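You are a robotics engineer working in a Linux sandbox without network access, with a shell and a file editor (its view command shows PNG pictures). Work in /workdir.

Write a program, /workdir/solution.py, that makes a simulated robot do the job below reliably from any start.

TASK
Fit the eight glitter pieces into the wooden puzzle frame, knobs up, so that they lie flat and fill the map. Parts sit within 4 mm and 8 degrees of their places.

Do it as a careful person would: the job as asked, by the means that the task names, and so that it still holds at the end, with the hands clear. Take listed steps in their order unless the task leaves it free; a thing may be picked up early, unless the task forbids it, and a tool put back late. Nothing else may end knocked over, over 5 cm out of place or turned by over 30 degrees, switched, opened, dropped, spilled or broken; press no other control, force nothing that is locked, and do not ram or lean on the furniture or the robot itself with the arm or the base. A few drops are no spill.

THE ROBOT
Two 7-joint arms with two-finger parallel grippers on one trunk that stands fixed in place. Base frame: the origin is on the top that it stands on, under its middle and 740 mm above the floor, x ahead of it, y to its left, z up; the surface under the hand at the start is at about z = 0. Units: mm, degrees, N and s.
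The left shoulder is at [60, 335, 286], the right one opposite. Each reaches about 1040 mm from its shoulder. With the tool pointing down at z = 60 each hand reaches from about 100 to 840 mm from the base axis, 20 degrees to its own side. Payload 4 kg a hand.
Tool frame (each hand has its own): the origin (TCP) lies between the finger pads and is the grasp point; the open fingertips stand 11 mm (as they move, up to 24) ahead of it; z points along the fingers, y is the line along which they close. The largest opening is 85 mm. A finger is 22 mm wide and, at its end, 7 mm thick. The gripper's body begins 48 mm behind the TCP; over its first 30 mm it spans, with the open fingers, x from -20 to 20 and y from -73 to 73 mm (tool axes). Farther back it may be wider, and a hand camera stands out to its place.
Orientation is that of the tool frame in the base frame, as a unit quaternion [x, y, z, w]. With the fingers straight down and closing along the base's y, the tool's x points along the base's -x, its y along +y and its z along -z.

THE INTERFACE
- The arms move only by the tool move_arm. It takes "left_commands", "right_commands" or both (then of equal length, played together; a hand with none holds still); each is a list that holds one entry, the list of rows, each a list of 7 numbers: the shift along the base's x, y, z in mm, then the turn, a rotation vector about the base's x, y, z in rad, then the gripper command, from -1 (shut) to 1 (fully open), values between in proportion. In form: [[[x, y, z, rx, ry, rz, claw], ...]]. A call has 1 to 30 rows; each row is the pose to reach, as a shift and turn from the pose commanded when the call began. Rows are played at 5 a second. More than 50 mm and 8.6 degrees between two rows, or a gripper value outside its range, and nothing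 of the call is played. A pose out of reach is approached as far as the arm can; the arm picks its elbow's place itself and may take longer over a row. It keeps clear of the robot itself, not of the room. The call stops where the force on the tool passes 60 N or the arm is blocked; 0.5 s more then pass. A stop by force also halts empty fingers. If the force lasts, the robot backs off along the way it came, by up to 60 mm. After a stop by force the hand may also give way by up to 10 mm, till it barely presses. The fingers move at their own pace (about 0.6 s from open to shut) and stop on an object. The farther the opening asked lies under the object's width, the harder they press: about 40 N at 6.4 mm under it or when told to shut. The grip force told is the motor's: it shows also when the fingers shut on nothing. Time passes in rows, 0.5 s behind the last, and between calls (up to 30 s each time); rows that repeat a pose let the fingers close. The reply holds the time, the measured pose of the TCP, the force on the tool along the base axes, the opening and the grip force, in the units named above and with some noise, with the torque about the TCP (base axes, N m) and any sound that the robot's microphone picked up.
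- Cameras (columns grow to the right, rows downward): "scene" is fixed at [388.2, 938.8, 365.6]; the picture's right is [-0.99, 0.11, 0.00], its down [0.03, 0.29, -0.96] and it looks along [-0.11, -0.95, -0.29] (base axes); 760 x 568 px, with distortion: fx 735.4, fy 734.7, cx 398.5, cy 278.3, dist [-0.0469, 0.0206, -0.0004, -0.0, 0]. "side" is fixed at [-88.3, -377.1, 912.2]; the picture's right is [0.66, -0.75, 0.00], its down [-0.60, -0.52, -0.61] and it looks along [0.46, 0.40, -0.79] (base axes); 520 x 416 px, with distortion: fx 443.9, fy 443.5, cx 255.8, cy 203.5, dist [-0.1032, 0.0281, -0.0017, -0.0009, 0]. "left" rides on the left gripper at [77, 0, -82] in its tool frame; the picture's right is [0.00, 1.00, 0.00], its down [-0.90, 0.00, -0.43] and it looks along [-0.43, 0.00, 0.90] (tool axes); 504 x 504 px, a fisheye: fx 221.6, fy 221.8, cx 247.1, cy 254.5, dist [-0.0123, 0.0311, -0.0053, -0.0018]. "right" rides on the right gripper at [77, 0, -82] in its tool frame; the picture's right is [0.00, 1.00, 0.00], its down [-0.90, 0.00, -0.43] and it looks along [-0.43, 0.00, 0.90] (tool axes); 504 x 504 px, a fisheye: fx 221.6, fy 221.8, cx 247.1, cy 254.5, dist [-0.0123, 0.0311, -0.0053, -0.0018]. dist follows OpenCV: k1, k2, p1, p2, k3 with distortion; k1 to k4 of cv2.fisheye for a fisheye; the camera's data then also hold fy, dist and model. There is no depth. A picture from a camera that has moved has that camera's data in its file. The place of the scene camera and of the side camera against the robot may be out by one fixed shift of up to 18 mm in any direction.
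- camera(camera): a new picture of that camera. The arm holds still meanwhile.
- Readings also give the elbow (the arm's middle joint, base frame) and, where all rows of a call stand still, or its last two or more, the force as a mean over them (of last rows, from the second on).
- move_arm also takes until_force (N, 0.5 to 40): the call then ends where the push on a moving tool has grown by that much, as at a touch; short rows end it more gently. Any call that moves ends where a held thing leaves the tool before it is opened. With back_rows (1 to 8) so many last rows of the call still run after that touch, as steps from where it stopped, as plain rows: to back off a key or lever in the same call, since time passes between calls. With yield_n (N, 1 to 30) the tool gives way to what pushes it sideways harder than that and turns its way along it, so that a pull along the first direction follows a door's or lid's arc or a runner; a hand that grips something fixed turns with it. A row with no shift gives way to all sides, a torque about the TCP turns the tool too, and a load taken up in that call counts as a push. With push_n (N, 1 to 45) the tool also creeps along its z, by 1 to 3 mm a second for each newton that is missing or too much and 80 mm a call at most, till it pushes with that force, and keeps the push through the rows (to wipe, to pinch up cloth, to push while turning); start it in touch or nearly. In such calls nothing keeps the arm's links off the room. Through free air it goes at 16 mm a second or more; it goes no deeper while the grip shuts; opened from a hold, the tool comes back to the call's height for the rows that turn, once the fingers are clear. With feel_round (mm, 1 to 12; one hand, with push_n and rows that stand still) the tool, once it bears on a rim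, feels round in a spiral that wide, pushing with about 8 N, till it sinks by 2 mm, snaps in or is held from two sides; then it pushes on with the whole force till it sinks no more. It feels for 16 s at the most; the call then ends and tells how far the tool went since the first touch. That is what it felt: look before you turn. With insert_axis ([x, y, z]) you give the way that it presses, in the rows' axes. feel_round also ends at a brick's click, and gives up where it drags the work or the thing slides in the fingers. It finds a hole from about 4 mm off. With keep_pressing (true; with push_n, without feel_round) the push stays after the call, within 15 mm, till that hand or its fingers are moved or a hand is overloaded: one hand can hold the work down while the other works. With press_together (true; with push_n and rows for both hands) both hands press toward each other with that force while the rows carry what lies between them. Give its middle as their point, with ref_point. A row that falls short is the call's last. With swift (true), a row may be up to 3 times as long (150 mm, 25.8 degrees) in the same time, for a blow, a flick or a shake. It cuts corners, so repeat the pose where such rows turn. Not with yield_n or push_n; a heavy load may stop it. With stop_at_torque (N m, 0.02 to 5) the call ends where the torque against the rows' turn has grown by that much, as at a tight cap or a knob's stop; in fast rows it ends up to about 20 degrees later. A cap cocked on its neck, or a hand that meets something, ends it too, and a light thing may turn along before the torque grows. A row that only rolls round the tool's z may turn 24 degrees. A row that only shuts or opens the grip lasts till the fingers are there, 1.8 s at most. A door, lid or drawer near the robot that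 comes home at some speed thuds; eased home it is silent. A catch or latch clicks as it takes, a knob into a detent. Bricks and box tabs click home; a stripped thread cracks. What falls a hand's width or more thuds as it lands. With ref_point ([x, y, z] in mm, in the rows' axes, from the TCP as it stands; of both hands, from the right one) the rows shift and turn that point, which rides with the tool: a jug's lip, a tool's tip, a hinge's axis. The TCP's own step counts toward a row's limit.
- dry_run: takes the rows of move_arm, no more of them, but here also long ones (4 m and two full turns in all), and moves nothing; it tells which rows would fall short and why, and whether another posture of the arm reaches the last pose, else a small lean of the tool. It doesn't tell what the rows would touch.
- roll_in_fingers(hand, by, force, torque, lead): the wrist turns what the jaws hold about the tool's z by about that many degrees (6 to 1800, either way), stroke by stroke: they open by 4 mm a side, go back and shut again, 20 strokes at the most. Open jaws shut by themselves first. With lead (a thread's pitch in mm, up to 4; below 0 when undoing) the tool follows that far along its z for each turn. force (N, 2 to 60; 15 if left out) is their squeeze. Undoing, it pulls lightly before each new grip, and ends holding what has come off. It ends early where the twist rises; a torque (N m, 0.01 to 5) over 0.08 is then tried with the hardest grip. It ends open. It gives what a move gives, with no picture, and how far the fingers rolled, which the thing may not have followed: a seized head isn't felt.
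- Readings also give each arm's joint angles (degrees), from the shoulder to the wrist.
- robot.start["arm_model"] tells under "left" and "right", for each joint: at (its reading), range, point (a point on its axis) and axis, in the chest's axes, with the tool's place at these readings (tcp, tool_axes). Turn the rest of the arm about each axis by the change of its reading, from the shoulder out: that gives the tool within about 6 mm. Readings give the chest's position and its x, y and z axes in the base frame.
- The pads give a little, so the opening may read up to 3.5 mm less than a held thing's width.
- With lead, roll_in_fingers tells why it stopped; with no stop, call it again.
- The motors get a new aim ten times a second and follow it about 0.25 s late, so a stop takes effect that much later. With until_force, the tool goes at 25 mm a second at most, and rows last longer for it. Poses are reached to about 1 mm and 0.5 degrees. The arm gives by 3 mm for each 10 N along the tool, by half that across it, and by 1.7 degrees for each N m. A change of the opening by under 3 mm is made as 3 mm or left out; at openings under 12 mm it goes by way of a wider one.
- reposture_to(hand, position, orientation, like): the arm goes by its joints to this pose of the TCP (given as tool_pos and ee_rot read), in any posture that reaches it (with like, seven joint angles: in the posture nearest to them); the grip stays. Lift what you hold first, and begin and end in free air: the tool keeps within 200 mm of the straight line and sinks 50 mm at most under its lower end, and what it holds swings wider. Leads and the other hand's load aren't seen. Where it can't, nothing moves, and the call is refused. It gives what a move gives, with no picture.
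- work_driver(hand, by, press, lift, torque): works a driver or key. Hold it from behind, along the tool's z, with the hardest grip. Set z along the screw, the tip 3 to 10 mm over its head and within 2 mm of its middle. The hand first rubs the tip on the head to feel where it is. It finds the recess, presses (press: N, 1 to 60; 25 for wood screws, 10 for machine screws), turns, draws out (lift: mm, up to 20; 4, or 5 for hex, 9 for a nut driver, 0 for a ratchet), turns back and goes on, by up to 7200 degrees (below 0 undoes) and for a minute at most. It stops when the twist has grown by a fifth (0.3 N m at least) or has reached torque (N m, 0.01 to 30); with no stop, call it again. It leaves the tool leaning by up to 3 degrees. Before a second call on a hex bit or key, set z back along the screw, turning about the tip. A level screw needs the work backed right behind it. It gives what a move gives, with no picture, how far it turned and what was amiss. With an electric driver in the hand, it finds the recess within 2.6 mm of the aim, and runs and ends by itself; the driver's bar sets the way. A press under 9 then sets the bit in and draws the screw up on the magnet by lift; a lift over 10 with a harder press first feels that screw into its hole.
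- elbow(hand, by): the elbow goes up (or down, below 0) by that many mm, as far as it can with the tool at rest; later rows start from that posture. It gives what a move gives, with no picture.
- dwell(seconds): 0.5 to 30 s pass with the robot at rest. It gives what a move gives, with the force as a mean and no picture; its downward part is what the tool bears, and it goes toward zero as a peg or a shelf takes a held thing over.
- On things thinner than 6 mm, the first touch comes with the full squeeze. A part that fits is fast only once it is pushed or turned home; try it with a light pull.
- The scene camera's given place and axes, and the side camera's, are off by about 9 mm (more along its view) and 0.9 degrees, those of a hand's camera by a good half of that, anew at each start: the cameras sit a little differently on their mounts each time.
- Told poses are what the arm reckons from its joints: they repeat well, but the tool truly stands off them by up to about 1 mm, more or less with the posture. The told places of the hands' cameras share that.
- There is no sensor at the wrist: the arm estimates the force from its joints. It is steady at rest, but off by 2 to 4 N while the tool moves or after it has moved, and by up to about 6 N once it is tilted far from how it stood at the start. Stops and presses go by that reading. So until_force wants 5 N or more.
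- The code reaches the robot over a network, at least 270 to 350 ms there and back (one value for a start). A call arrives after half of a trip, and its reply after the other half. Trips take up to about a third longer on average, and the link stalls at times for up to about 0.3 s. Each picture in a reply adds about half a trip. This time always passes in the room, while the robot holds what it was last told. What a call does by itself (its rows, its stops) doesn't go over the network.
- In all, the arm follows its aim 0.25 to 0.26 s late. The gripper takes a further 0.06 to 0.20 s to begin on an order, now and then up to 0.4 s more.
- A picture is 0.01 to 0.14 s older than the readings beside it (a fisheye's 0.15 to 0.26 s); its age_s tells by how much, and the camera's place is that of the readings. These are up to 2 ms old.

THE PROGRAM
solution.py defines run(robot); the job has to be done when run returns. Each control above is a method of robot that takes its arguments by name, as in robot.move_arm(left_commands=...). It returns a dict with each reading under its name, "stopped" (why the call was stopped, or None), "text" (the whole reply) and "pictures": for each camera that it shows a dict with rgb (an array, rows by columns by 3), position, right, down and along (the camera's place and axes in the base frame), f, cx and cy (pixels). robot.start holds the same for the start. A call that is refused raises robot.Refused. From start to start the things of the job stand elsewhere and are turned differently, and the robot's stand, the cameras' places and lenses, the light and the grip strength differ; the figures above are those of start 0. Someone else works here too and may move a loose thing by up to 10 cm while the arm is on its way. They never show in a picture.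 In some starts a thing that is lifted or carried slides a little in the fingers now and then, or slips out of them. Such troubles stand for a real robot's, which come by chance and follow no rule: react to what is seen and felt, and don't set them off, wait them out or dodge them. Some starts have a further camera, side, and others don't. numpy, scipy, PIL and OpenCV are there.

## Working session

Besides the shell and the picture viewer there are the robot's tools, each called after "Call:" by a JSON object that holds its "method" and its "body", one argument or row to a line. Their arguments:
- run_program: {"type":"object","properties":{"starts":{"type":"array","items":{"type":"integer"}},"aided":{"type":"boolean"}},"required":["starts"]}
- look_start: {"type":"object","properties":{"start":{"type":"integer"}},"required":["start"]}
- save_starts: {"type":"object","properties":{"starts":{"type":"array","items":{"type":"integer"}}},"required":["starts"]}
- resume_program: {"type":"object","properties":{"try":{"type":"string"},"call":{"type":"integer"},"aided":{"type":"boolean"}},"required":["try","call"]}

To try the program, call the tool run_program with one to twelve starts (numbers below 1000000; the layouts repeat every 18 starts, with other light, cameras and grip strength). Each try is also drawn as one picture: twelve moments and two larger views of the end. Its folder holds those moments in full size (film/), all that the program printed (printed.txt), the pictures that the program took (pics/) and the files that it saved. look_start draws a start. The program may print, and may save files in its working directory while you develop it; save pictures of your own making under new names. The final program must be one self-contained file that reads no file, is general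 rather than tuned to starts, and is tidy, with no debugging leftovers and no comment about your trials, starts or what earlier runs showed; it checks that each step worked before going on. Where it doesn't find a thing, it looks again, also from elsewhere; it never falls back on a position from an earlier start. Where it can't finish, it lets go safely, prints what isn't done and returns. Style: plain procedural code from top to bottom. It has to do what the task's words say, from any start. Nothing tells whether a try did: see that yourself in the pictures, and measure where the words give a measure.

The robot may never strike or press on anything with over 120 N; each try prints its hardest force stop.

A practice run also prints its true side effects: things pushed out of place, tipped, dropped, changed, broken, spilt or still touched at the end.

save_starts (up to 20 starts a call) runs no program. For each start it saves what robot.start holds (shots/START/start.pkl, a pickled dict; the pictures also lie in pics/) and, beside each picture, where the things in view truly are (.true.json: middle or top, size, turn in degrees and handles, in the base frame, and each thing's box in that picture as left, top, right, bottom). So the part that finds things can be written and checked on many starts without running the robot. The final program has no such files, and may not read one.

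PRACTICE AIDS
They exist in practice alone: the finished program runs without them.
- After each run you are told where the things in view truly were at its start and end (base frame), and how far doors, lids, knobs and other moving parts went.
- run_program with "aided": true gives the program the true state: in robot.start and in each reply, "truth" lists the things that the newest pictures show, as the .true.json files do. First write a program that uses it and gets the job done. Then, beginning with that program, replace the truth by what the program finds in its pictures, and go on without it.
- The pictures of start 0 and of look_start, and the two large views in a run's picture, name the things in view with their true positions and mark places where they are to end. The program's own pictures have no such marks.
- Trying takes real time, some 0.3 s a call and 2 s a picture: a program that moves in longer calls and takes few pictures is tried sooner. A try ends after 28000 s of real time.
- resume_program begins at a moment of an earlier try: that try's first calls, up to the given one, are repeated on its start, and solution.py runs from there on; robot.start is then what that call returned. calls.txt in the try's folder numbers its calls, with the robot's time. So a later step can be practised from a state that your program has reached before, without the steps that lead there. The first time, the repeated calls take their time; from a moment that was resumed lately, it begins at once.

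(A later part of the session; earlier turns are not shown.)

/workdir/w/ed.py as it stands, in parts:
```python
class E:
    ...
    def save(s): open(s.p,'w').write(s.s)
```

View /tmp/a.png

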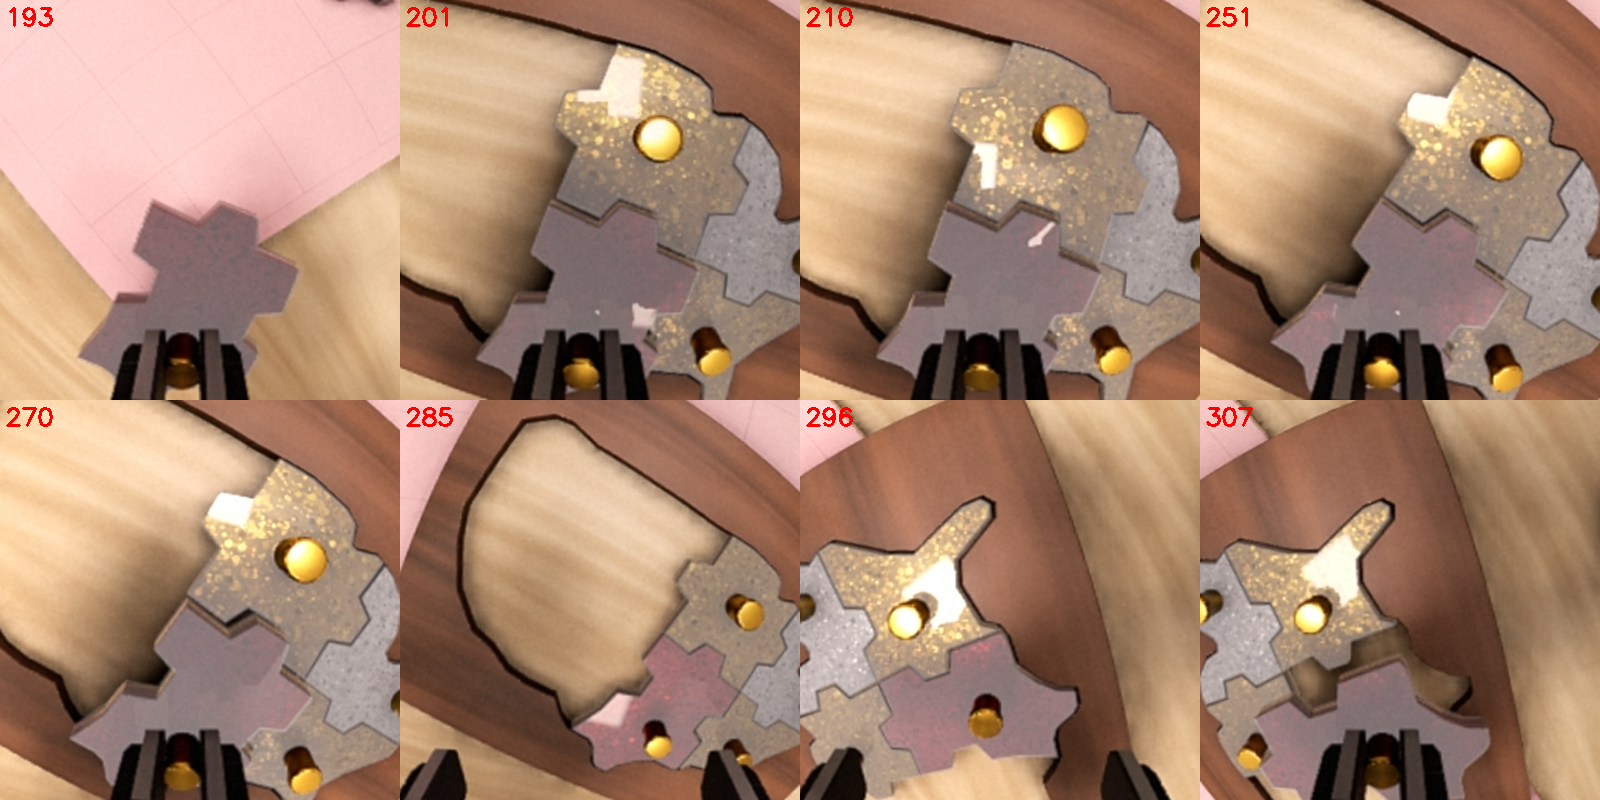

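Call:
{"method": "run_program", "body": {
  "starts": [59,60,61,62,63,64,65,66,67,68,69,70]
}}

```text
start 59: the program ran to its end; ended at 984 s after 460 calls; force stops 0; side effects: none; picture: runs/019_start59/film.png
truly, at the start (base frame, mm): puzzle frame middle [253.0, -137.0, 17.0], turned -180.0 degrees; puzzle piece middle [244.0, -461.0, 21.0], turned -30.0 degrees; puzzle piece middle [469.0, 73.0, 21.0], turned -58.0 degrees; puzzle piece middle [244.0, 241.0, 21.0], turned 0.0 degrees; puzzle piece middle [465.0, -244.0, 21.0], turned -103.0 degrees; puzzle piece middle [194.0, -354.0, 18.0], turned 42.0 degrees; puzzle piece middle [420.0, 309.0, 20.0], turned 177.0 degrees; puzzle piece middle [222.0, 99.0, 21.0], turned -3.0 degrees; puzzle piece middle [527.0, -457.0, 21.0], turned -143.0 degrees; work board middle [378.0, -111.0, 4.0], turned -88.0 degrees
truly, at the end (base frame, mm): puzzle frame middle [253.0, -137.0, 17.0], turned -180.0 degrees; puzzle piece middle [346.0, -173.0, 35.0], turned -180.0 degrees; puzzle piece middle [348.0, -119.0, 35.0], turned -180.0 degrees; puzzle piece middle [296.0, -166.0, 34.0], turned -180.0 degrees; puzzle piece middle [294.0, -107.0, 34.0], turned -179.0 degrees; puzzle piece middle [242.0, -169.0, 33.0], turned -180.0 degrees; puzzle piece middle [244.0, -102.0, 33.0], turned -179.0 degrees; puzzle piece middle [172.0, -174.0, 33.0], turned -179.0 degrees; puzzle piece middle [183.0, -101.0, 33.0], turned -179.0 degrees
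Setback: the left arm stopped: stopped (left hand): the held thing left the tool; the commanded pose is now the measured one
Setback: the south-west piece is not where it was
All eight pieces lie in the frame.

start 60: the program ran to its end; ended at 852 s after 422 calls; force stops 0; side effects: none; picture: runs/019_start60/film.png
truly, at the start (base frame, mm): puzzle frame middle [281.0, 48.0, 19.0], turned 24.0 degrees; puzzle piece middle [292.0, -245.0, 21.0], turned 17.0 degrees; puzzle piece middle [502.0, 276.0, 21.0], turned 171.0 degrees; puzzle piece middle [252.0, 431.0, 21.0], turned -10.0 degrees; puzzle piece middle [463.0, -181.0, 21.0], turned 5.0 degrees; puzzle piece middle [162.0, -179.0, 17.0], turned 139.0 degrees; puzzle piece middle [492.0, 390.0, 21.0], turned 25.0 degrees; puzzle piece middle [204.0, 291.0, 19.0], turned -37.0 degrees; puzzle piece middle [406.0, -353.0, 21.0], turned 45.0 degrees; work board middle [382.0, 56.0, 4.0], turned -93.0 degrees
truly, at the end (base frame, mm): puzzle frame middle [281.0, 48.0, 19.0], turned 24.0 degrees; puzzle piece middle [182.0, 42.0, 35.0], turned 25.0 degrees; puzzle piece middle [202.0, -7.0, 35.0], turned 24.0 degrees; puzzle piece middle [230.0, 56.0, 35.0], turned 24.0 degrees; puzzle piece middle [256.0, 4.0, 35.0], turned 24.0 degrees; puzzle piece middle [278.0, 81.0, 35.0], turned 24.0 degrees; puzzle piece middle [303.0, 19.0, 35.0], turned 24.0 degrees; puzzle piece middle [339.0, 114.0, 35.0], turned 23.0 degrees; puzzle piece middle [360.0, 42.0, 35.0], turned 25.0 degrees
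All eight pieces lie in the frame.

start 61: the program ran to its end; ended at 1135 s after 476 calls; force stops 0; side effects: none; picture: runs/019_start61/film.png
truly, at the start (base frame, mm): puzzle frame middle [214.0, 113.0, 16.0], turned -79.0 degrees; puzzle piece middle [62.0, -153.0, 13.0], turned -98.0 degrees; puzzle piece middle [461.0, 357.0, 21.0], turned 167.0 degrees; puzzle piece middle [242.0, 478.0, 21.0], turned -64.0 degrees; puzzle piece middle [487.0, 183.0, 21.0], turned -77.0 degrees; puzzle piece middle [314.0, -144.0, 21.0], turned -74.0 degrees; puzzle piece middle [395.0, 520.0, 21.0], turned 125.0 degrees; puzzle piece middle [209.0, 360.0, 19.0], turned -65.0 degrees; puzzle piece middle [417.0, -267.0, 21.0], turned -40.0 degrees; work board middle [397.0, 142.0, 4.0], turned -89.0 degrees
truly, at the end (base frame, mm): puzzle frame middle [214.0, 113.0, 16.0], turned -79.0 degrees; puzzle piece middle [230.0, 210.0, 33.0], turned -79.0 degrees; puzzle piece middle [178.0, 202.0, 31.0], turned -79.0 degrees; puzzle piece middle [233.0, 160.0, 33.0], turned -79.0 degrees; puzzle piece middle [175.0, 148.0, 31.0], turned -79.0 degrees; puzzle piece middle [246.0, 107.0, 34.0], turned -79.0 degrees; puzzle piece middle [179.0, 98.0, 31.0], turned -79.0 degrees; puzzle piece middle [264.0, 41.0, 35.0], turned -79.0 degrees; puzzle piece middle [190.0, 37.0, 31.0], turned -79.0 degrees
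Setback: the fingers did not shut on the knob of the southern plains piece
Setback: the southern plains piece is not where it was
Setback: the left arm stopped: stopped in row 6 (left hand): the held thing left the tool; the commanded pose is now the measured one
All eight pieces lie in the frame.

start 62: the program ran to its end; ended at 727 s after 344 calls; force stops 0; side effects: none; picture: runs/019_start62/film.png
truly, at the start (base frame, mm): puzzle frame middle [310.0, 3.0, 17.0], turned -176.0 degrees; puzzle piece middle [212.0, -182.0, 18.0], turned 130.0 degrees; puzzle piece middle [551.0, 240.0, 21.0], turned 163.0 degrees; puzzle piece middle [276.0, 366.0, 21.0], turned 56.0 degrees; puzzle piece middle [538.0, -65.0, 21.0], turned 36.0 degrees; puzzle piece middle [320.0, -215.0, 21.0], turned -102.0 degrees; puzzle piece middle [408.0, 468.0, 17.0], turned -125.0 degrees; puzzle piece middle [270.0, 216.0, 21.0], turned 163.0 degrees; puzzle piece middle [450.0, -230.0, 21.0], turned 144.0 degrees; work board middle [404.0, 18.0, 4.0], turned -92.0 degrees
truly, at the end (base frame, mm): puzzle frame middle [310.0, 3.0, 17.0], turned -176.0 degrees; puzzle piece middle [405.0, -27.0, 35.0], turned -176.0 degrees; puzzle piece middle [403.0, 27.0, 35.0], turned -175.0 degrees; puzzle piece middle [355.0, -23.0, 34.0], turned -176.0 degrees; puzzle piece middle [350.0, 36.0, 34.0], turned -176.0 degrees; puzzle piece middle [301.0, -30.0, 34.0], turned -176.0 degrees; puzzle piece middle [299.0, 38.0, 34.0], turned -176.0 degrees; puzzle piece middle [232.0, -40.0, 33.0], turned -176.0 degrees; puzzle piece middle [237.0, 35.0, 33.0], turned -176.0 degrees
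All eight pieces lie in the frame.

start 63: the program ran to its end; ended at 739 s after 354 calls; force stops 0; side effects: none; picture: runs/019_start63/film.png
truly, at the start (base frame, mm): puzzle frame middle [335.0, -18.0, 19.0], turned -91.0 degrees; puzzle piece middle [317.0, -373.0, 21.0], turned -82.0 degrees; puzzle piece middle [517.0, 64.0, 21.0], turned 139.0 degrees; puzzle piece middle [268.0, 354.0, 21.0], turned -96.0 degrees; puzzle piece middle [505.0, -111.0, 21.0], turned 152.0 degrees; puzzle piece middle [206.0, -418.0, 21.0], turned 5.0 degrees; puzzle piece middle [380.0, 360.0, 21.0], turned -137.0 degrees; puzzle piece middle [262.0, 235.0, 21.0], turned 64.0 degrees; puzzle piece middle [451.0, -407.0, 21.0], turned 50.0 degrees; work board middle [378.0, -19.0, 4.0], turned -91.0 degrees
truly, at the end (base frame, mm): puzzle frame middle [335.0, -18.0, 19.0], turned -91.0 degrees; puzzle piece middle [372.0, 74.0, 35.0], turned -91.0 degrees; puzzle piece middle [319.0, 76.0, 35.0], turned -91.0 degrees; puzzle piece middle [364.0, 24.0, 35.0], turned -91.0 degrees; puzzle piece middle [305.0, 24.0, 35.0], turned -91.0 degrees; puzzle piece middle [367.0, -31.0, 35.0], turned -91.0 degrees; puzzle piece middle [300.0, -26.0, 35.0], turned -91.0 degrees; puzzle piece middle [371.0, -100.0, 35.0], turned -90.0 degrees; puzzle piece middle [297.0, -88.0, 35.0], turned -91.0 degrees
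All eight pieces lie in the frame.

start 64: the program ran to its end; ended at 749 s after 368 calls; force stops 0; side effects: none; picture: runs/019_start64/film.png
truly, at the start (base frame, mm): puzzle frame middle [266.0, -46.0, 17.0], turned -161.0 degrees; puzzle piece middle [340.0, -259.0, 21.0], turned -108.0 degrees; puzzle piece middle [502.0, 135.0, 21.0], turned 106.0 degrees; puzzle piece middle [316.0, 368.0, 19.0], turned 166.0 degrees; puzzle piece middle [448.0, -261.0, 21.0], turned -153.0 degrees; puzzle piece middle [230.0, -266.0, 19.0], turned 7.0 degrees; puzzle piece middle [464.0, 242.0, 21.0], turned -1.0 degrees; puzzle piece middle [324.0, 173.0, 21.0], turned -24.0 degrees; puzzle piece middle [485.0, -435.0, 21.0], turned 113.0 degrees; work board middle [413.0, -54.0, 4.0], turned -90.0 degrees
truly, at the end (base frame, mm): puzzle frame middle [266.0, -46.0, 17.0], turned -161.0 degrees; puzzle piece middle [364.0, -51.0, 35.0], turned -162.0 degrees; puzzle piece middle [350.0, 0.0, 35.0], turned -162.0 degrees; puzzle piece middle [315.0, -60.0, 34.0], turned -161.0 degrees; puzzle piece middle [296.0, -5.0, 34.0], turned -162.0 degrees; puzzle piece middle [265.0, -80.0, 33.0], turned -161.0 degrees; puzzle piece middle [246.0, -15.0, 33.0], turned -161.0 degrees; puzzle piece middle [201.0, -108.0, 32.0], turned -161.0 degrees; puzzle piece middle [188.0, -34.0, 32.0], turned -161.0 degrees
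Setback: the north-east piece slipped out of the fingers
Setback: the right arm stopped: stopped in row 5 (right hand): the held thing left the tool; the commanded pose is now the measured one
All eight pieces lie in the frame.

start 65: the program ran to its end; ended at 753 s after 395 calls; force stops 0; side effects: none; picture: runs/019_start65/film.png
truly, at the start (base frame, mm): puzzle frame middle [345.0, 28.0, 19.0], turned -89.0 degrees; puzzle piece middle [317.0, -308.0, 21.0], turned -17.0 degrees; puzzle piece middle [492.0, 245.0, 21.0], turned 143.0 degrees; puzzle piece middle [305.0, 332.0, 21.0], turned 23.0 degrees; puzzle piece middle [525.0, -188.0, 21.0], turned -11.0 degrees; puzzle piece middle [245.0, -189.0, 21.0], turned -159.0 degrees; puzzle piece middle [460.0, 423.0, 21.0], turned -40.0 degrees; puzzle piece middle [184.0, 269.0, 18.0], turned 162.0 degrees; puzzle piece middle [424.0, -367.0, 21.0], turned 51.0 degrees; work board middle [388.0, 29.0, 4.0], turned -89.0 degrees
truly, at the end (base frame, mm): puzzle frame middle [346.0, 28.0, 19.0], turned -89.0 degrees; puzzle piece middle [380.0, 122.0, 35.0], turned -89.0 degrees; puzzle piece middle [328.0, 123.0, 35.0], turned -89.0 degrees; puzzle piece middle [373.0, 72.0, 35.0], turned -89.0 degrees; puzzle piece middle [315.0, 70.0, 35.0], turned -89.0 degrees; puzzle piece middle [377.0, 16.0, 35.0], turned -89.0 degrees; puzzle piece middle [310.0, 19.0, 35.0], turned -90.0 degrees; puzzle piece middle [383.0, -52.0, 35.0], turned -89.0 degrees; puzzle piece middle [309.0, -42.0, 35.0], turned -89.0 degrees
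All eight pieces lie in the frame.

start 66: the program ran to its end; ended at 730 s after 355 calls; force stops 0; side effects: none; picture: runs/019_start66/film.png
truly, at the start (base frame, mm): puzzle frame middle [341.0, -56.0, 19.0], turned -89.0 degrees; puzzle piece middle [341.0, -383.0, 21.0], turned 83.0 degrees; puzzle piece middle [523.0, 67.0, 21.0], turned 54.0 degrees; puzzle piece middle [302.0, 363.0, 19.0], turned 75.0 degrees; puzzle piece middle [524.0, -147.0, 21.0], turned 68.0 degrees; puzzle piece middle [168.0, -250.0, 13.0], turned 124.0 degrees; puzzle piece middle [442.0, 226.0, 21.0], turned -128.0 degrees; puzzle piece middle [236.0, 185.0, 21.0], turned 36.0 degrees; puzzle piece middle [526.0, -380.0, 21.0], turned -84.0 degrees; work board middle [384.0, -56.0, 4.0], turned -89.0 degrees
truly, at the end (base frame, mm): puzzle frame middle [341.0, -56.0, 19.0], turned -89.0 degrees; puzzle piece middle [375.0, 37.0, 35.0], turned -89.0 degrees; puzzle piece middle [323.0, 38.0, 35.0], turned -89.0 degrees; puzzle piece middle [369.0, -13.0, 35.0], turned -89.0 degrees; puzzle piece middle [311.0, -15.0, 35.0], turned -89.0 degrees; puzzle piece middle [373.0, -67.0, 35.0], turned -89.0 degrees; puzzle piece middle [306.0, -65.0, 35.0], turned -89.0 degrees; puzzle piece middle [379.0, -137.0, 35.0], turned -89.0 degrees; puzzle piece middle [305.0, -127.0, 35.0], turned -89.0 degrees
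Setback: the southern plains piece is not where it was
Setback: the right arm stopped: stopped (right hand): the held thing left the tool; the commanded pose is now the measured one
All eight pieces lie in the frame.

start 67: the program ran to its end; ended at 812 s after 398 calls; force stops 0; side effects: none; picture: runs/019_start67/film.png
truly, at the start (base frame, mm): puzzle frame middle [340.0, -46.0, 19.0], turned -90.0 degrees; puzzle piece middle [308.0, -260.0, 21.0], turned -134.0 degrees; puzzle piece middle [461.0, 163.0, 21.0], turned -128.0 degrees; puzzle piece middle [276.0, 311.0, 21.0], turned 26.0 degrees; puzzle piece middle [440.0, -271.0, 21.0], turned -165.0 degrees; puzzle piece middle [189.0, -317.0, 18.0], turned -146.0 degrees; puzzle piece middle [517.0, 287.0, 21.0], turned 176.0 degrees; puzzle piece middle [144.0, 152.0, 13.0], turned 64.0 degrees; puzzle piece middle [381.0, -431.0, 21.0], turned -95.0 degrees; work board middle [383.0, -46.0, 4.0], turned -90.0 degrees
truly, at the end (base frame, mm): puzzle frame middle [340.0, -46.0, 19.0], turned -90.0 degrees; puzzle piece middle [376.0, 47.0, 35.0], turned -90.0 degrees; puzzle piece middle [324.0, 49.0, 35.0], turned -91.0 degrees; puzzle piece middle [369.0, -4.0, 35.0], turned -90.0 degrees; puzzle piece middle [311.0, -5.0, 35.0], turned -90.0 degrees; puzzle piece middle [372.0, -58.0, 35.0], turned -90.0 degrees; puzzle piece middle [305.0, -54.0, 35.0], turned -90.0 degrees; puzzle piece middle [378.0, -127.0, 35.0], turned -90.0 degrees; puzzle piece middle [304.0, -116.0, 35.0], turned -90.0 degrees
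Setback: the north-east piece is not where it was
All eight pieces lie in the frame.

start 68: the program ran to its end; ended at 770 s after 357 calls; force stops 0; side effects: none; picture: runs/019_start68/film.png
truly, at the start (base frame, mm): puzzle frame middle [301.0, -69.0, 19.0], turned -93.0 degrees; puzzle piece middle [165.0, -330.0, 13.0], turned -164.0 degrees; puzzle piece middle [552.0, 164.0, 21.0], turned 43.0 degrees; puzzle piece middle [333.0, 172.0, 21.0], turned -136.0 degrees; puzzle piece middle [501.0, -271.0, 21.0], turned 97.0 degrees; puzzle piece middle [301.0, -395.0, 21.0], turned -69.0 degrees; puzzle piece middle [406.0, 287.0, 21.0], turned 145.0 degrees; puzzle piece middle [103.0, 138.0, 13.0], turned 149.0 degrees; puzzle piece middle [477.0, -394.0, 21.0], turned 43.0 degrees; work board middle [392.0, -49.0, 4.0], turned -95.0 degrees
truly, at the end (base frame, mm): puzzle frame middle [301.0, -69.0, 19.0], turned -93.0 degrees; puzzle piece middle [342.0, 21.0, 35.0], turned -93.0 degrees; puzzle piece middle [289.0, 27.0, 35.0], turned -94.0 degrees; puzzle piece middle [332.0, -28.0, 35.0], turned -93.0 degrees; puzzle piece middle [274.0, -26.0, 35.0], turned -93.0 degrees; puzzle piece middle [332.0, -82.0, 35.0], turned -93.0 degrees; puzzle piece middle [265.0, -76.0, 35.0], turned -93.0 degrees; puzzle piece middle [334.0, -152.0, 35.0], turned -93.0 degrees; puzzle piece middle [260.0, -137.0, 35.0], turned -93.0 degrees
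Setback: the south-east piece is not where it was
All eight pieces lie in the frame.

start 69: the program ran to its end; ended at 700 s after 343 calls; force stops 0; side effects: none; picture: runs/019_start69/film.png
truly, at the start (base frame, mm): puzzle frame middle [259.0, -20.0, 17.0], turned -16.0 degrees; puzzle piece middle [323.0, -361.0, 21.0], turned -109.0 degrees; puzzle piece middle [526.0, 121.0, 21.0], turned 131.0 degrees; puzzle piece middle [313.0, 272.0, 21.0], turned -24.0 degrees; puzzle piece middle [478.0, -3.0, 21.0], turned 175.0 degrees; puzzle piece middle [195.0, -277.0, 18.0], turned -5.0 degrees; puzzle piece middle [481.0, 371.0, 21.0], turned -172.0 degrees; puzzle piece middle [188.0, 260.0, 18.0], turned 12.0 degrees; puzzle piece middle [464.0, -342.0, 21.0], turned -42.0 degrees; work board middle [384.0, -11.0, 4.0], turned -89.0 degrees
truly, at the end (base frame, mm): puzzle frame middle [259.0, -20.0, 17.0], turned -16.0 degrees; puzzle piece middle [180.0, 40.0, 33.0], turned -16.0 degrees; puzzle piece middle [163.0, -10.0, 32.0], turned -17.0 degrees; puzzle piece middle [225.0, 20.0, 33.0], turned -16.0 degrees; puzzle piece middle [210.0, -37.0, 33.0], turned -17.0 degrees; puzzle piece middle [278.0, 6.0, 34.0], turned -17.0 degrees; puzzle piece middle [256.0, -57.0, 34.0], turned -17.0 degrees; puzzle piece middle [346.0, -8.0, 35.0], turned -16.0 degrees; puzzle piece middle [314.0, -76.0, 35.0], turned -17.0 degrees
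All eight pieces lie in the frame.

start 70: the program ran to its end; ended at 772 s after 378 calls; force stops 0; side effects: none; picture: runs/019_start70/film.png
truly, at the start (base frame, mm): puzzle frame middle [347.0, -128.0, 19.0], turned -91.0 degrees; puzzle piece middle [236.0, -503.0, 21.0], turned 35.0 degrees; puzzle piece middle [515.0, -56.0, 21.0], turned 15.0 degrees; puzzle piece middle [334.0, 118.0, 21.0], turned 180.0 degrees; puzzle piece middle [531.0, -300.0, 21.0], turned 40.0 degrees; puzzle piece middle [201.0, -325.0, 19.0], turned -112.0 degrees; puzzle piece middle [480.0, 136.0, 21.0], turned -56.0 degrees; puzzle piece middle [208.0, 165.0, 19.0], turned -91.0 degrees; puzzle piece middle [494.0, -505.0, 21.0], turned -165.0 degrees; work board middle [390.0, -129.0, 4.0], turned -91.0 degrees
truly, at the end (base frame, mm): puzzle frame middle [347.0, -128.0, 19.0], turned -91.0 degrees; puzzle piece middle [385.0, -37.0, 35.0], turned -91.0 degrees; puzzle piece middle [331.0, -34.0, 35.0], turned -91.0 degrees; puzzle piece middle [377.0, -87.0, 35.0], turned -91.0 degrees; puzzle piece middle [319.0, -87.0, 35.0], turned -91.0 degrees; puzzle piece middle [379.0, -141.0, 35.0], turned -91.0 degrees; puzzle piece middle [312.0, -137.0, 35.0], turned -91.0 degrees; puzzle piece middle [383.0, -210.0, 35.0], turned -91.0 degrees; puzzle piece middle [309.0, -198.0, 35.0], turned -91.0 degrees
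All eight pieces lie in the frame.
```

```bash
cd /workdir && cmp solution.py w/clean_v6.py && echo same && wc -l solution.py && ls runs | tail -30 && ls runs/019_start59 runs/019_start59/film && grep -nE "open\(|np\.load|pickle|imread|imwrite|truth" solution.py | head
```

```text
same
1238 solution.py
015_start73
015_start74
015_start75
015_start76
016_start55
017_start55
018_start107
018_start108
018_start110
018_start112
018_start55
018_start76
018_start89
018_start90
018_start91
018_start92
018_start93
018_start94
019_start59
019_start60
019_start61
019_start62
019_start63
019_start64
019_start65
019_start66
019_start67
019_start68
019_start69
019_start70
runs/019_start59:
calls.txt
film
film.png
pics
printed.txt
solution.py

runs/019_start59/film:
00_0s.png
01_26s.png
02_71s.png
03_98s.png
04_169s.png
05_224s.png
06_314s.png
07_393s.png
08_552s.png
09_682s.png
10_899s.png
11_984s.png
```

```bash
cd /workdir && for d in runs/018_start* runs/019_start*; do echo "== $d"; tail -n 3 $d/printed.txt; done; cat w/chk.py
```

```text
== runs/018_start107
Setback: the left arm stopped: stopped (left hand): the held thing left the tool; the commanded pose is now the measured one
All eight pieces lie in the frame.
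== runs/018_start108
All eight pieces lie in the frame.
== runs/018_start110
All eight pieces lie in the frame.
== runs/018_start112
Setback: the right arm stopped: stopped in row 5 (right hand): the held thing left the tool; the commanded pose is now the measured one
Setback: the right arm stopped: stopped (right hand): the held thing left the tool; the commanded pose is now the measured one
All eight pieces lie in the frame.
== runs/018_start55
Setback: the north-east piece is not where it was
All eight pieces lie in the frame.
== runs/018_start76
Setback: the right arm stopped: stopped (right hand): the held thing left the tool; the commanded pose is now the measured one
Setback: the right arm stopped: stopped in row 4 (right hand): the held thing left the tool; the commanded pose is now the measured one
All eight pieces lie in the frame.
== runs/018_start89
Setback: the fingers did not shut on the knob of the south-west piece
Setback: the south-west piece is not where it was
All eight pieces lie in the frame.
== runs/018_start90
Setback: the southern plains piece is not where it was
All eight pieces lie in the frame.
== runs/018_start91
Setback: the north-east piece is not where it was
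All eight pieces lie in the frame.
== runs/018_start92
Setback: the left arm stopped: stopped (left hand): the held thing left the tool; the commanded pose is now the measured one
Setback: the right arm stopped: stopped in row 5 (right hand): the held thing left the tool; the commanded pose is now the measured one
All eight pieces lie in the frame.
== runs/018_start93
Setback: the right arm stopped: stopped (right hand): the held thing left the tool; the commanded pose is now the measured one
Setback: the left arm stopped: stopped in row 4 (left hand): the held thing left the tool; the commanded pose is now the measured one
All eight pieces lie in the frame.
== runs/018_start94
Setback: the gulf piece can't be made out in the fingers
All eight pieces lie in the frame.
== runs/019_start59
Setback: the left arm stopped: stopped (left hand): the held thing left the tool; the commanded pose is now the measured one
Setback: the south-west piece is not where it was
All eight pieces lie in the frame.
== runs/019_start60
All eight pieces lie in the frame.
== runs/019_start61
Setback: the southern plains piece is not where it was
Setback: the left arm stopped: stopped in row 6 (left hand): the held thing left the tool; the commanded pose is now the measured one
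All eight pieces lie in the frame.
== runs/019_start62
All eight pieces lie in the frame.
== runs/019_start63
All eight pieces lie in the frame.
== runs/019_start64
Setback: the north-east piece slipped out of the fingers
Setback: the right arm stopped: stopped in row 5 (right hand): the held thing left the tool; the commanded pose is now the measured one
All eight pieces lie in the frame.
== runs/019_start65
All eight pieces lie in the frame.
== runs/019_start66
Setback: the southern plains piece is not where it was
Setback: the right arm stopped: stopped (right hand): the held thing left the tool; the commanded pose is now the measured one
All eight pieces lie in the frame.
== runs/019_start67
Setback: the north-east piece is not where it was
All eight pieces lie in the frame.
== runs/019_start68
Setback: the south-east piece is not where it was
All eight pieces lie in the frame.
== runs/019_start69
All eight pieces lie in the frame.
== runs/019_start70
All eight pieces lie in the frame.
import numpy as np,sys
G={}; exec(open('/workdir/w/_c.py').read(),G)
ORDER=['north-west','south-west','northern plains','southern plains','lakes','gulf','north-east','south-east']
mid=np.array([G['HOME'][n]+(G['OUTLINE'][n].max(0)+G['OUTLINE'][n].min(0))/2 for n in ORDER])
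for line in sys.stdin:
    v=np.array(line.split(),float); s,f,p=v[0],v[1:4],v[4:].reshape(8,4)
    loc=G['spin'](p[:,:2]-f[:2],-f[2]); off=np.linalg.norm(loc-mid,axis=1)
    A=np.c_[loc,np.ones(8)]; res=p[:,2]-A@np.linalg.lstsq(A,p[:,2],rcond=None)[0]
    print('%d worst offset %.1f mm, turn %d deg, off the common plane %.1f mm, z %d-%d'%(s,off.max(),np.abs((p[:,3]-f[2]+180)%360-180).max(),np.abs(res).max(),p[:,2].min(),p[:,2].max()))
```

```bash
cd /workdir && for d in runs/018_start* runs/019_start*; do cmp -s $d/solution.py solution.py || echo "differs $d"; done; python3 - <<'E'
from PIL import Image
import glob
f=sorted(glob.glob('runs/019_start59/pics/*'))
print(len(f), f[-8:])
print(Image.open('runs/019_start59/film.png').size, Image.open('runs/019_start59/film/11_984s.png').size)
E
```

```text
192 ['runs/019_start59/pics/484_left.json', 'runs/019_start59/pics/484_left.png', 'runs/019_start59/pics/494_left.json', 'runs/019_start59/pics/494_left.png', 'runs/019_start59/pics/506_left.json', 'runs/019_start59/pics/506_left.png', 'runs/019_start59/pics/509_left.json', 'runs/019_start59/pics/509_left.png']
(1280, 1000) (640, 400)
```

View /workdir/runs/019_start59/film.png

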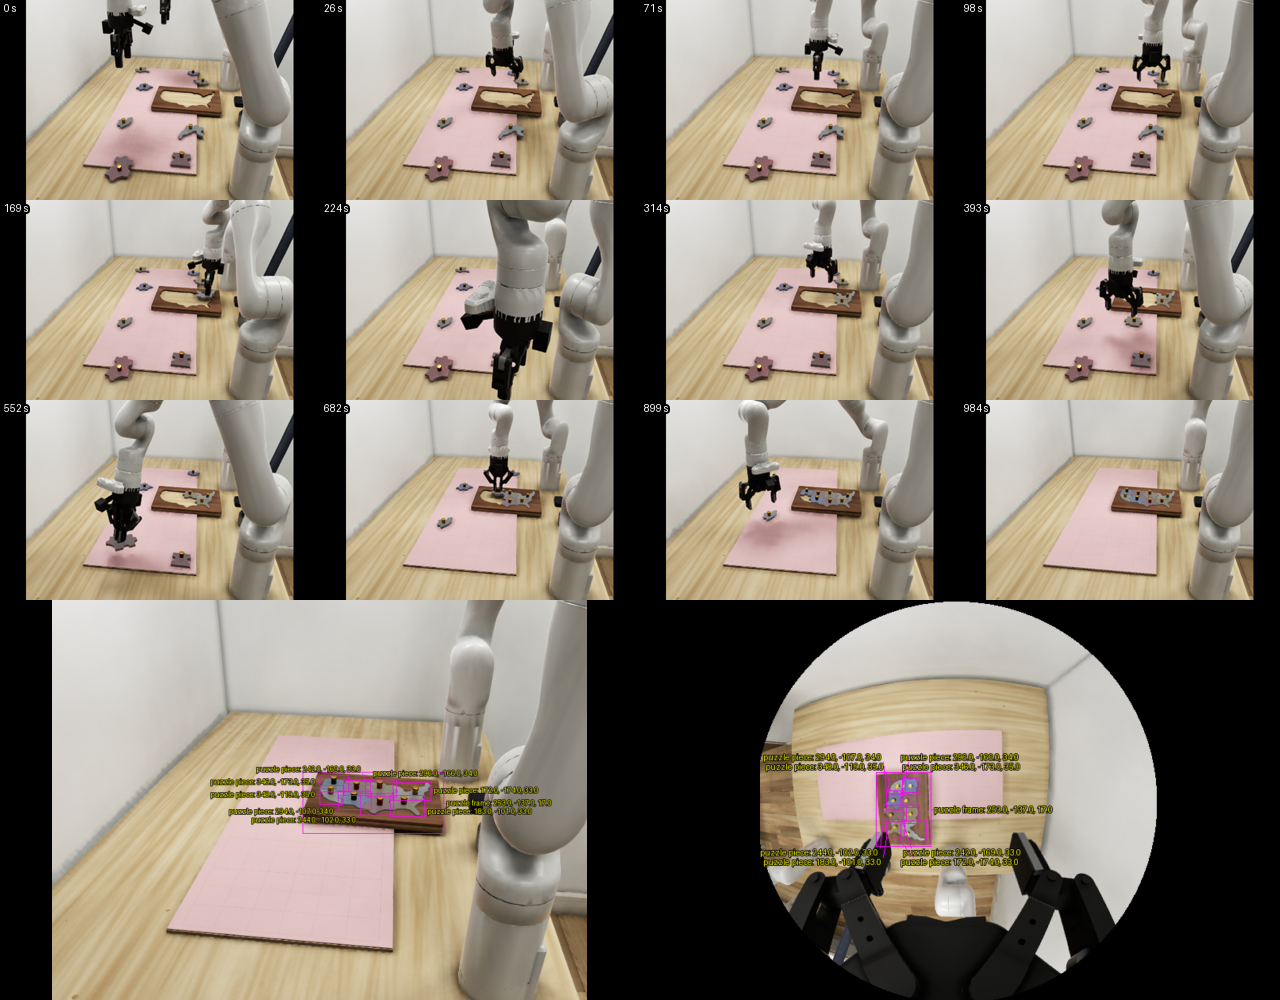

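```bash
cd /workdir && python3 - <<'E'
from PIL import Image, ImageDraw
import glob
ds=sorted(glob.glob('runs/018_start*'))+sorted(glob.glob('runs/019_start*'))
for k in range(2):
    S=Image.new('RGB',(4*400,3*400))
    for i,d in enumerate(ds[12*k:12*k+12]):
        p=sorted(glob.glob(d+'/pics/*.png'),key=lambda s:int(s.split('/')[-1].split('_')[0]))[-1]
        im=Image.open(p).convert('RGB').crop((92,60,412,380)).resize((400,400),Image.LANCZOS)
        ImageDraw.Draw(im).text((5,5),d.split('/')[-1],fill=(255,0,0))
        S.paste(im,(i%4*400,i//4*400))
    S.save('w/final_sheet%d.png'%k)
E
```

```text
(no output)
```

View /workdir/w/final_sheet0.png

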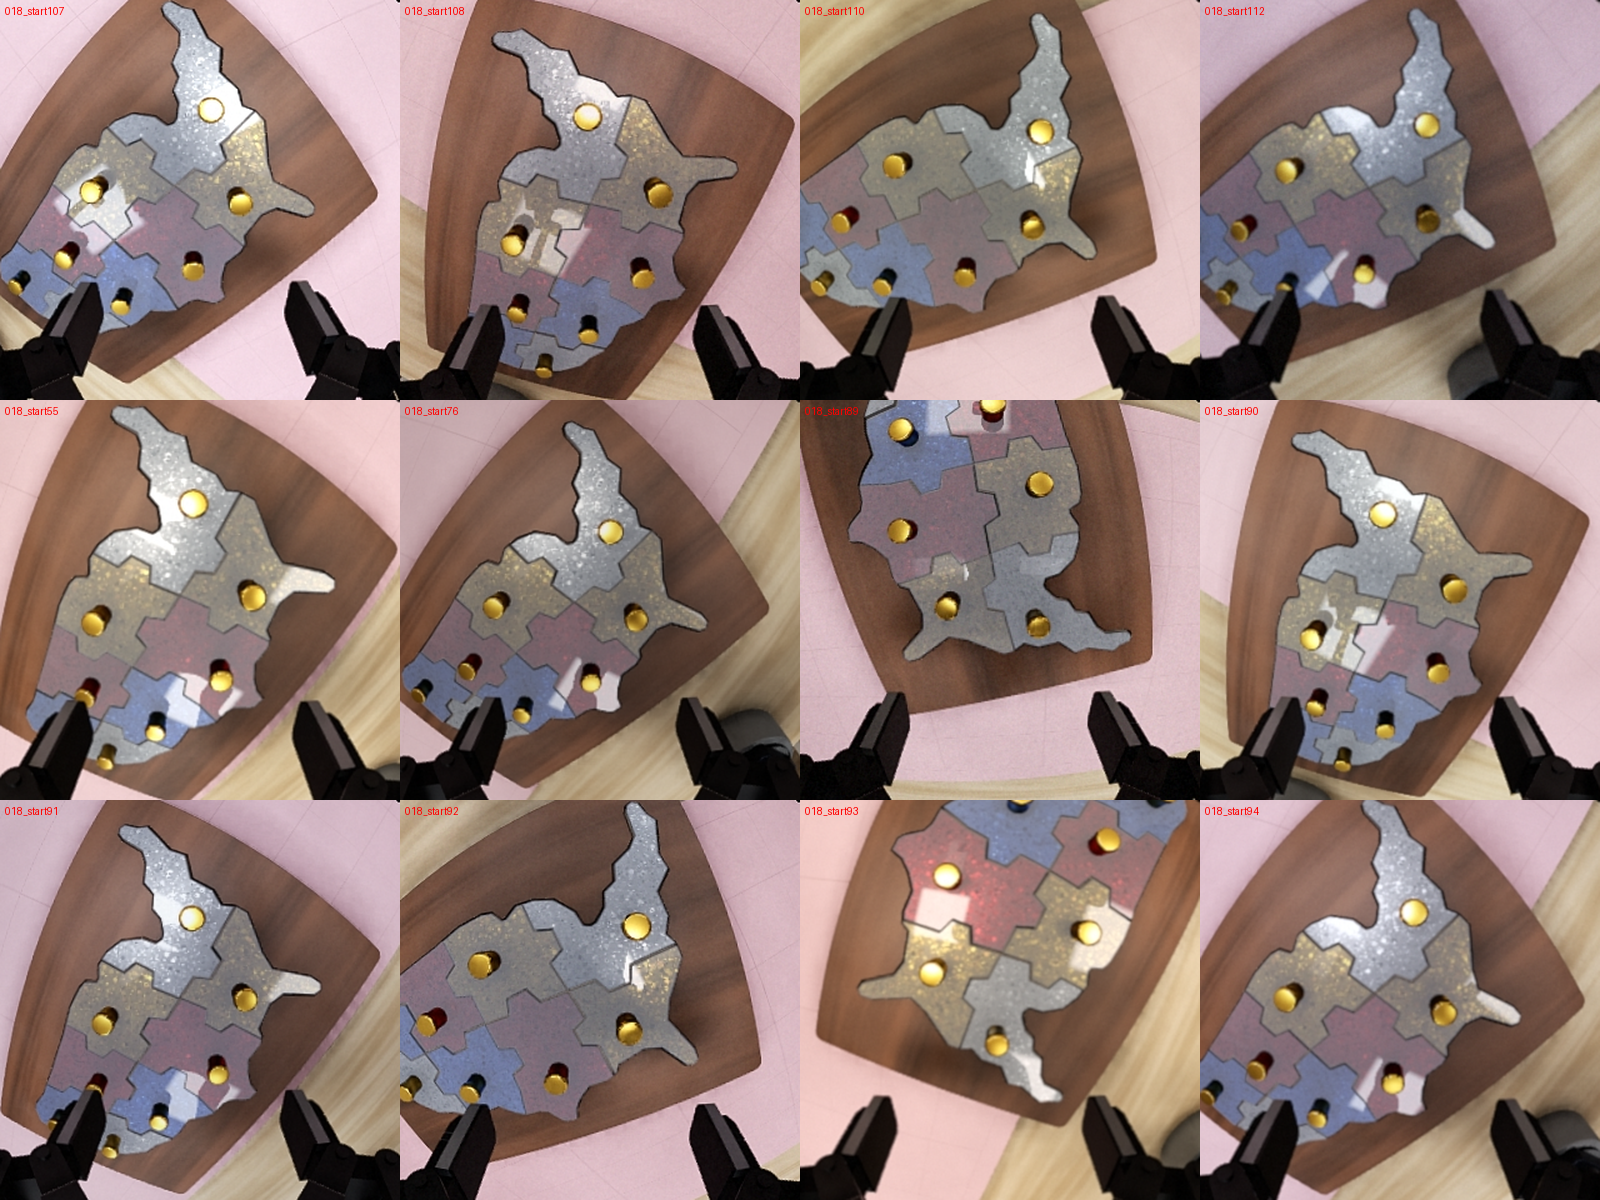

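View /workdir/w/final_sheet1.png

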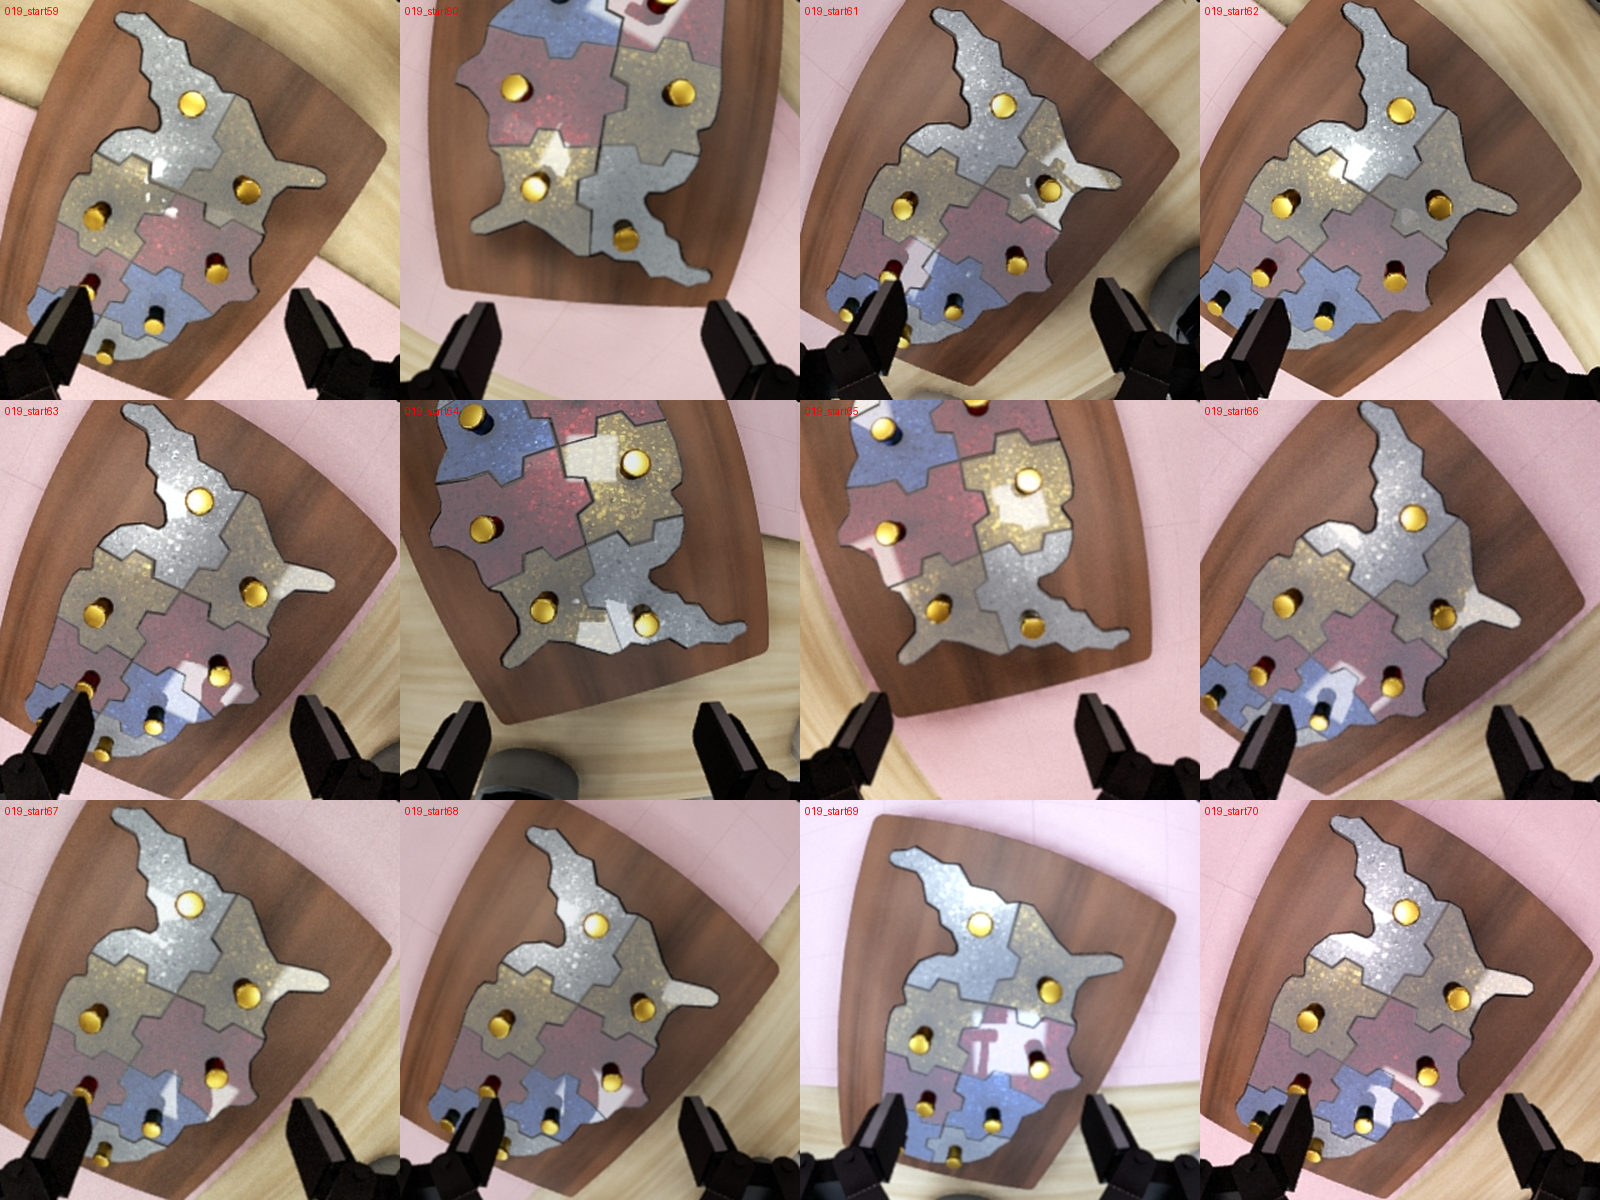

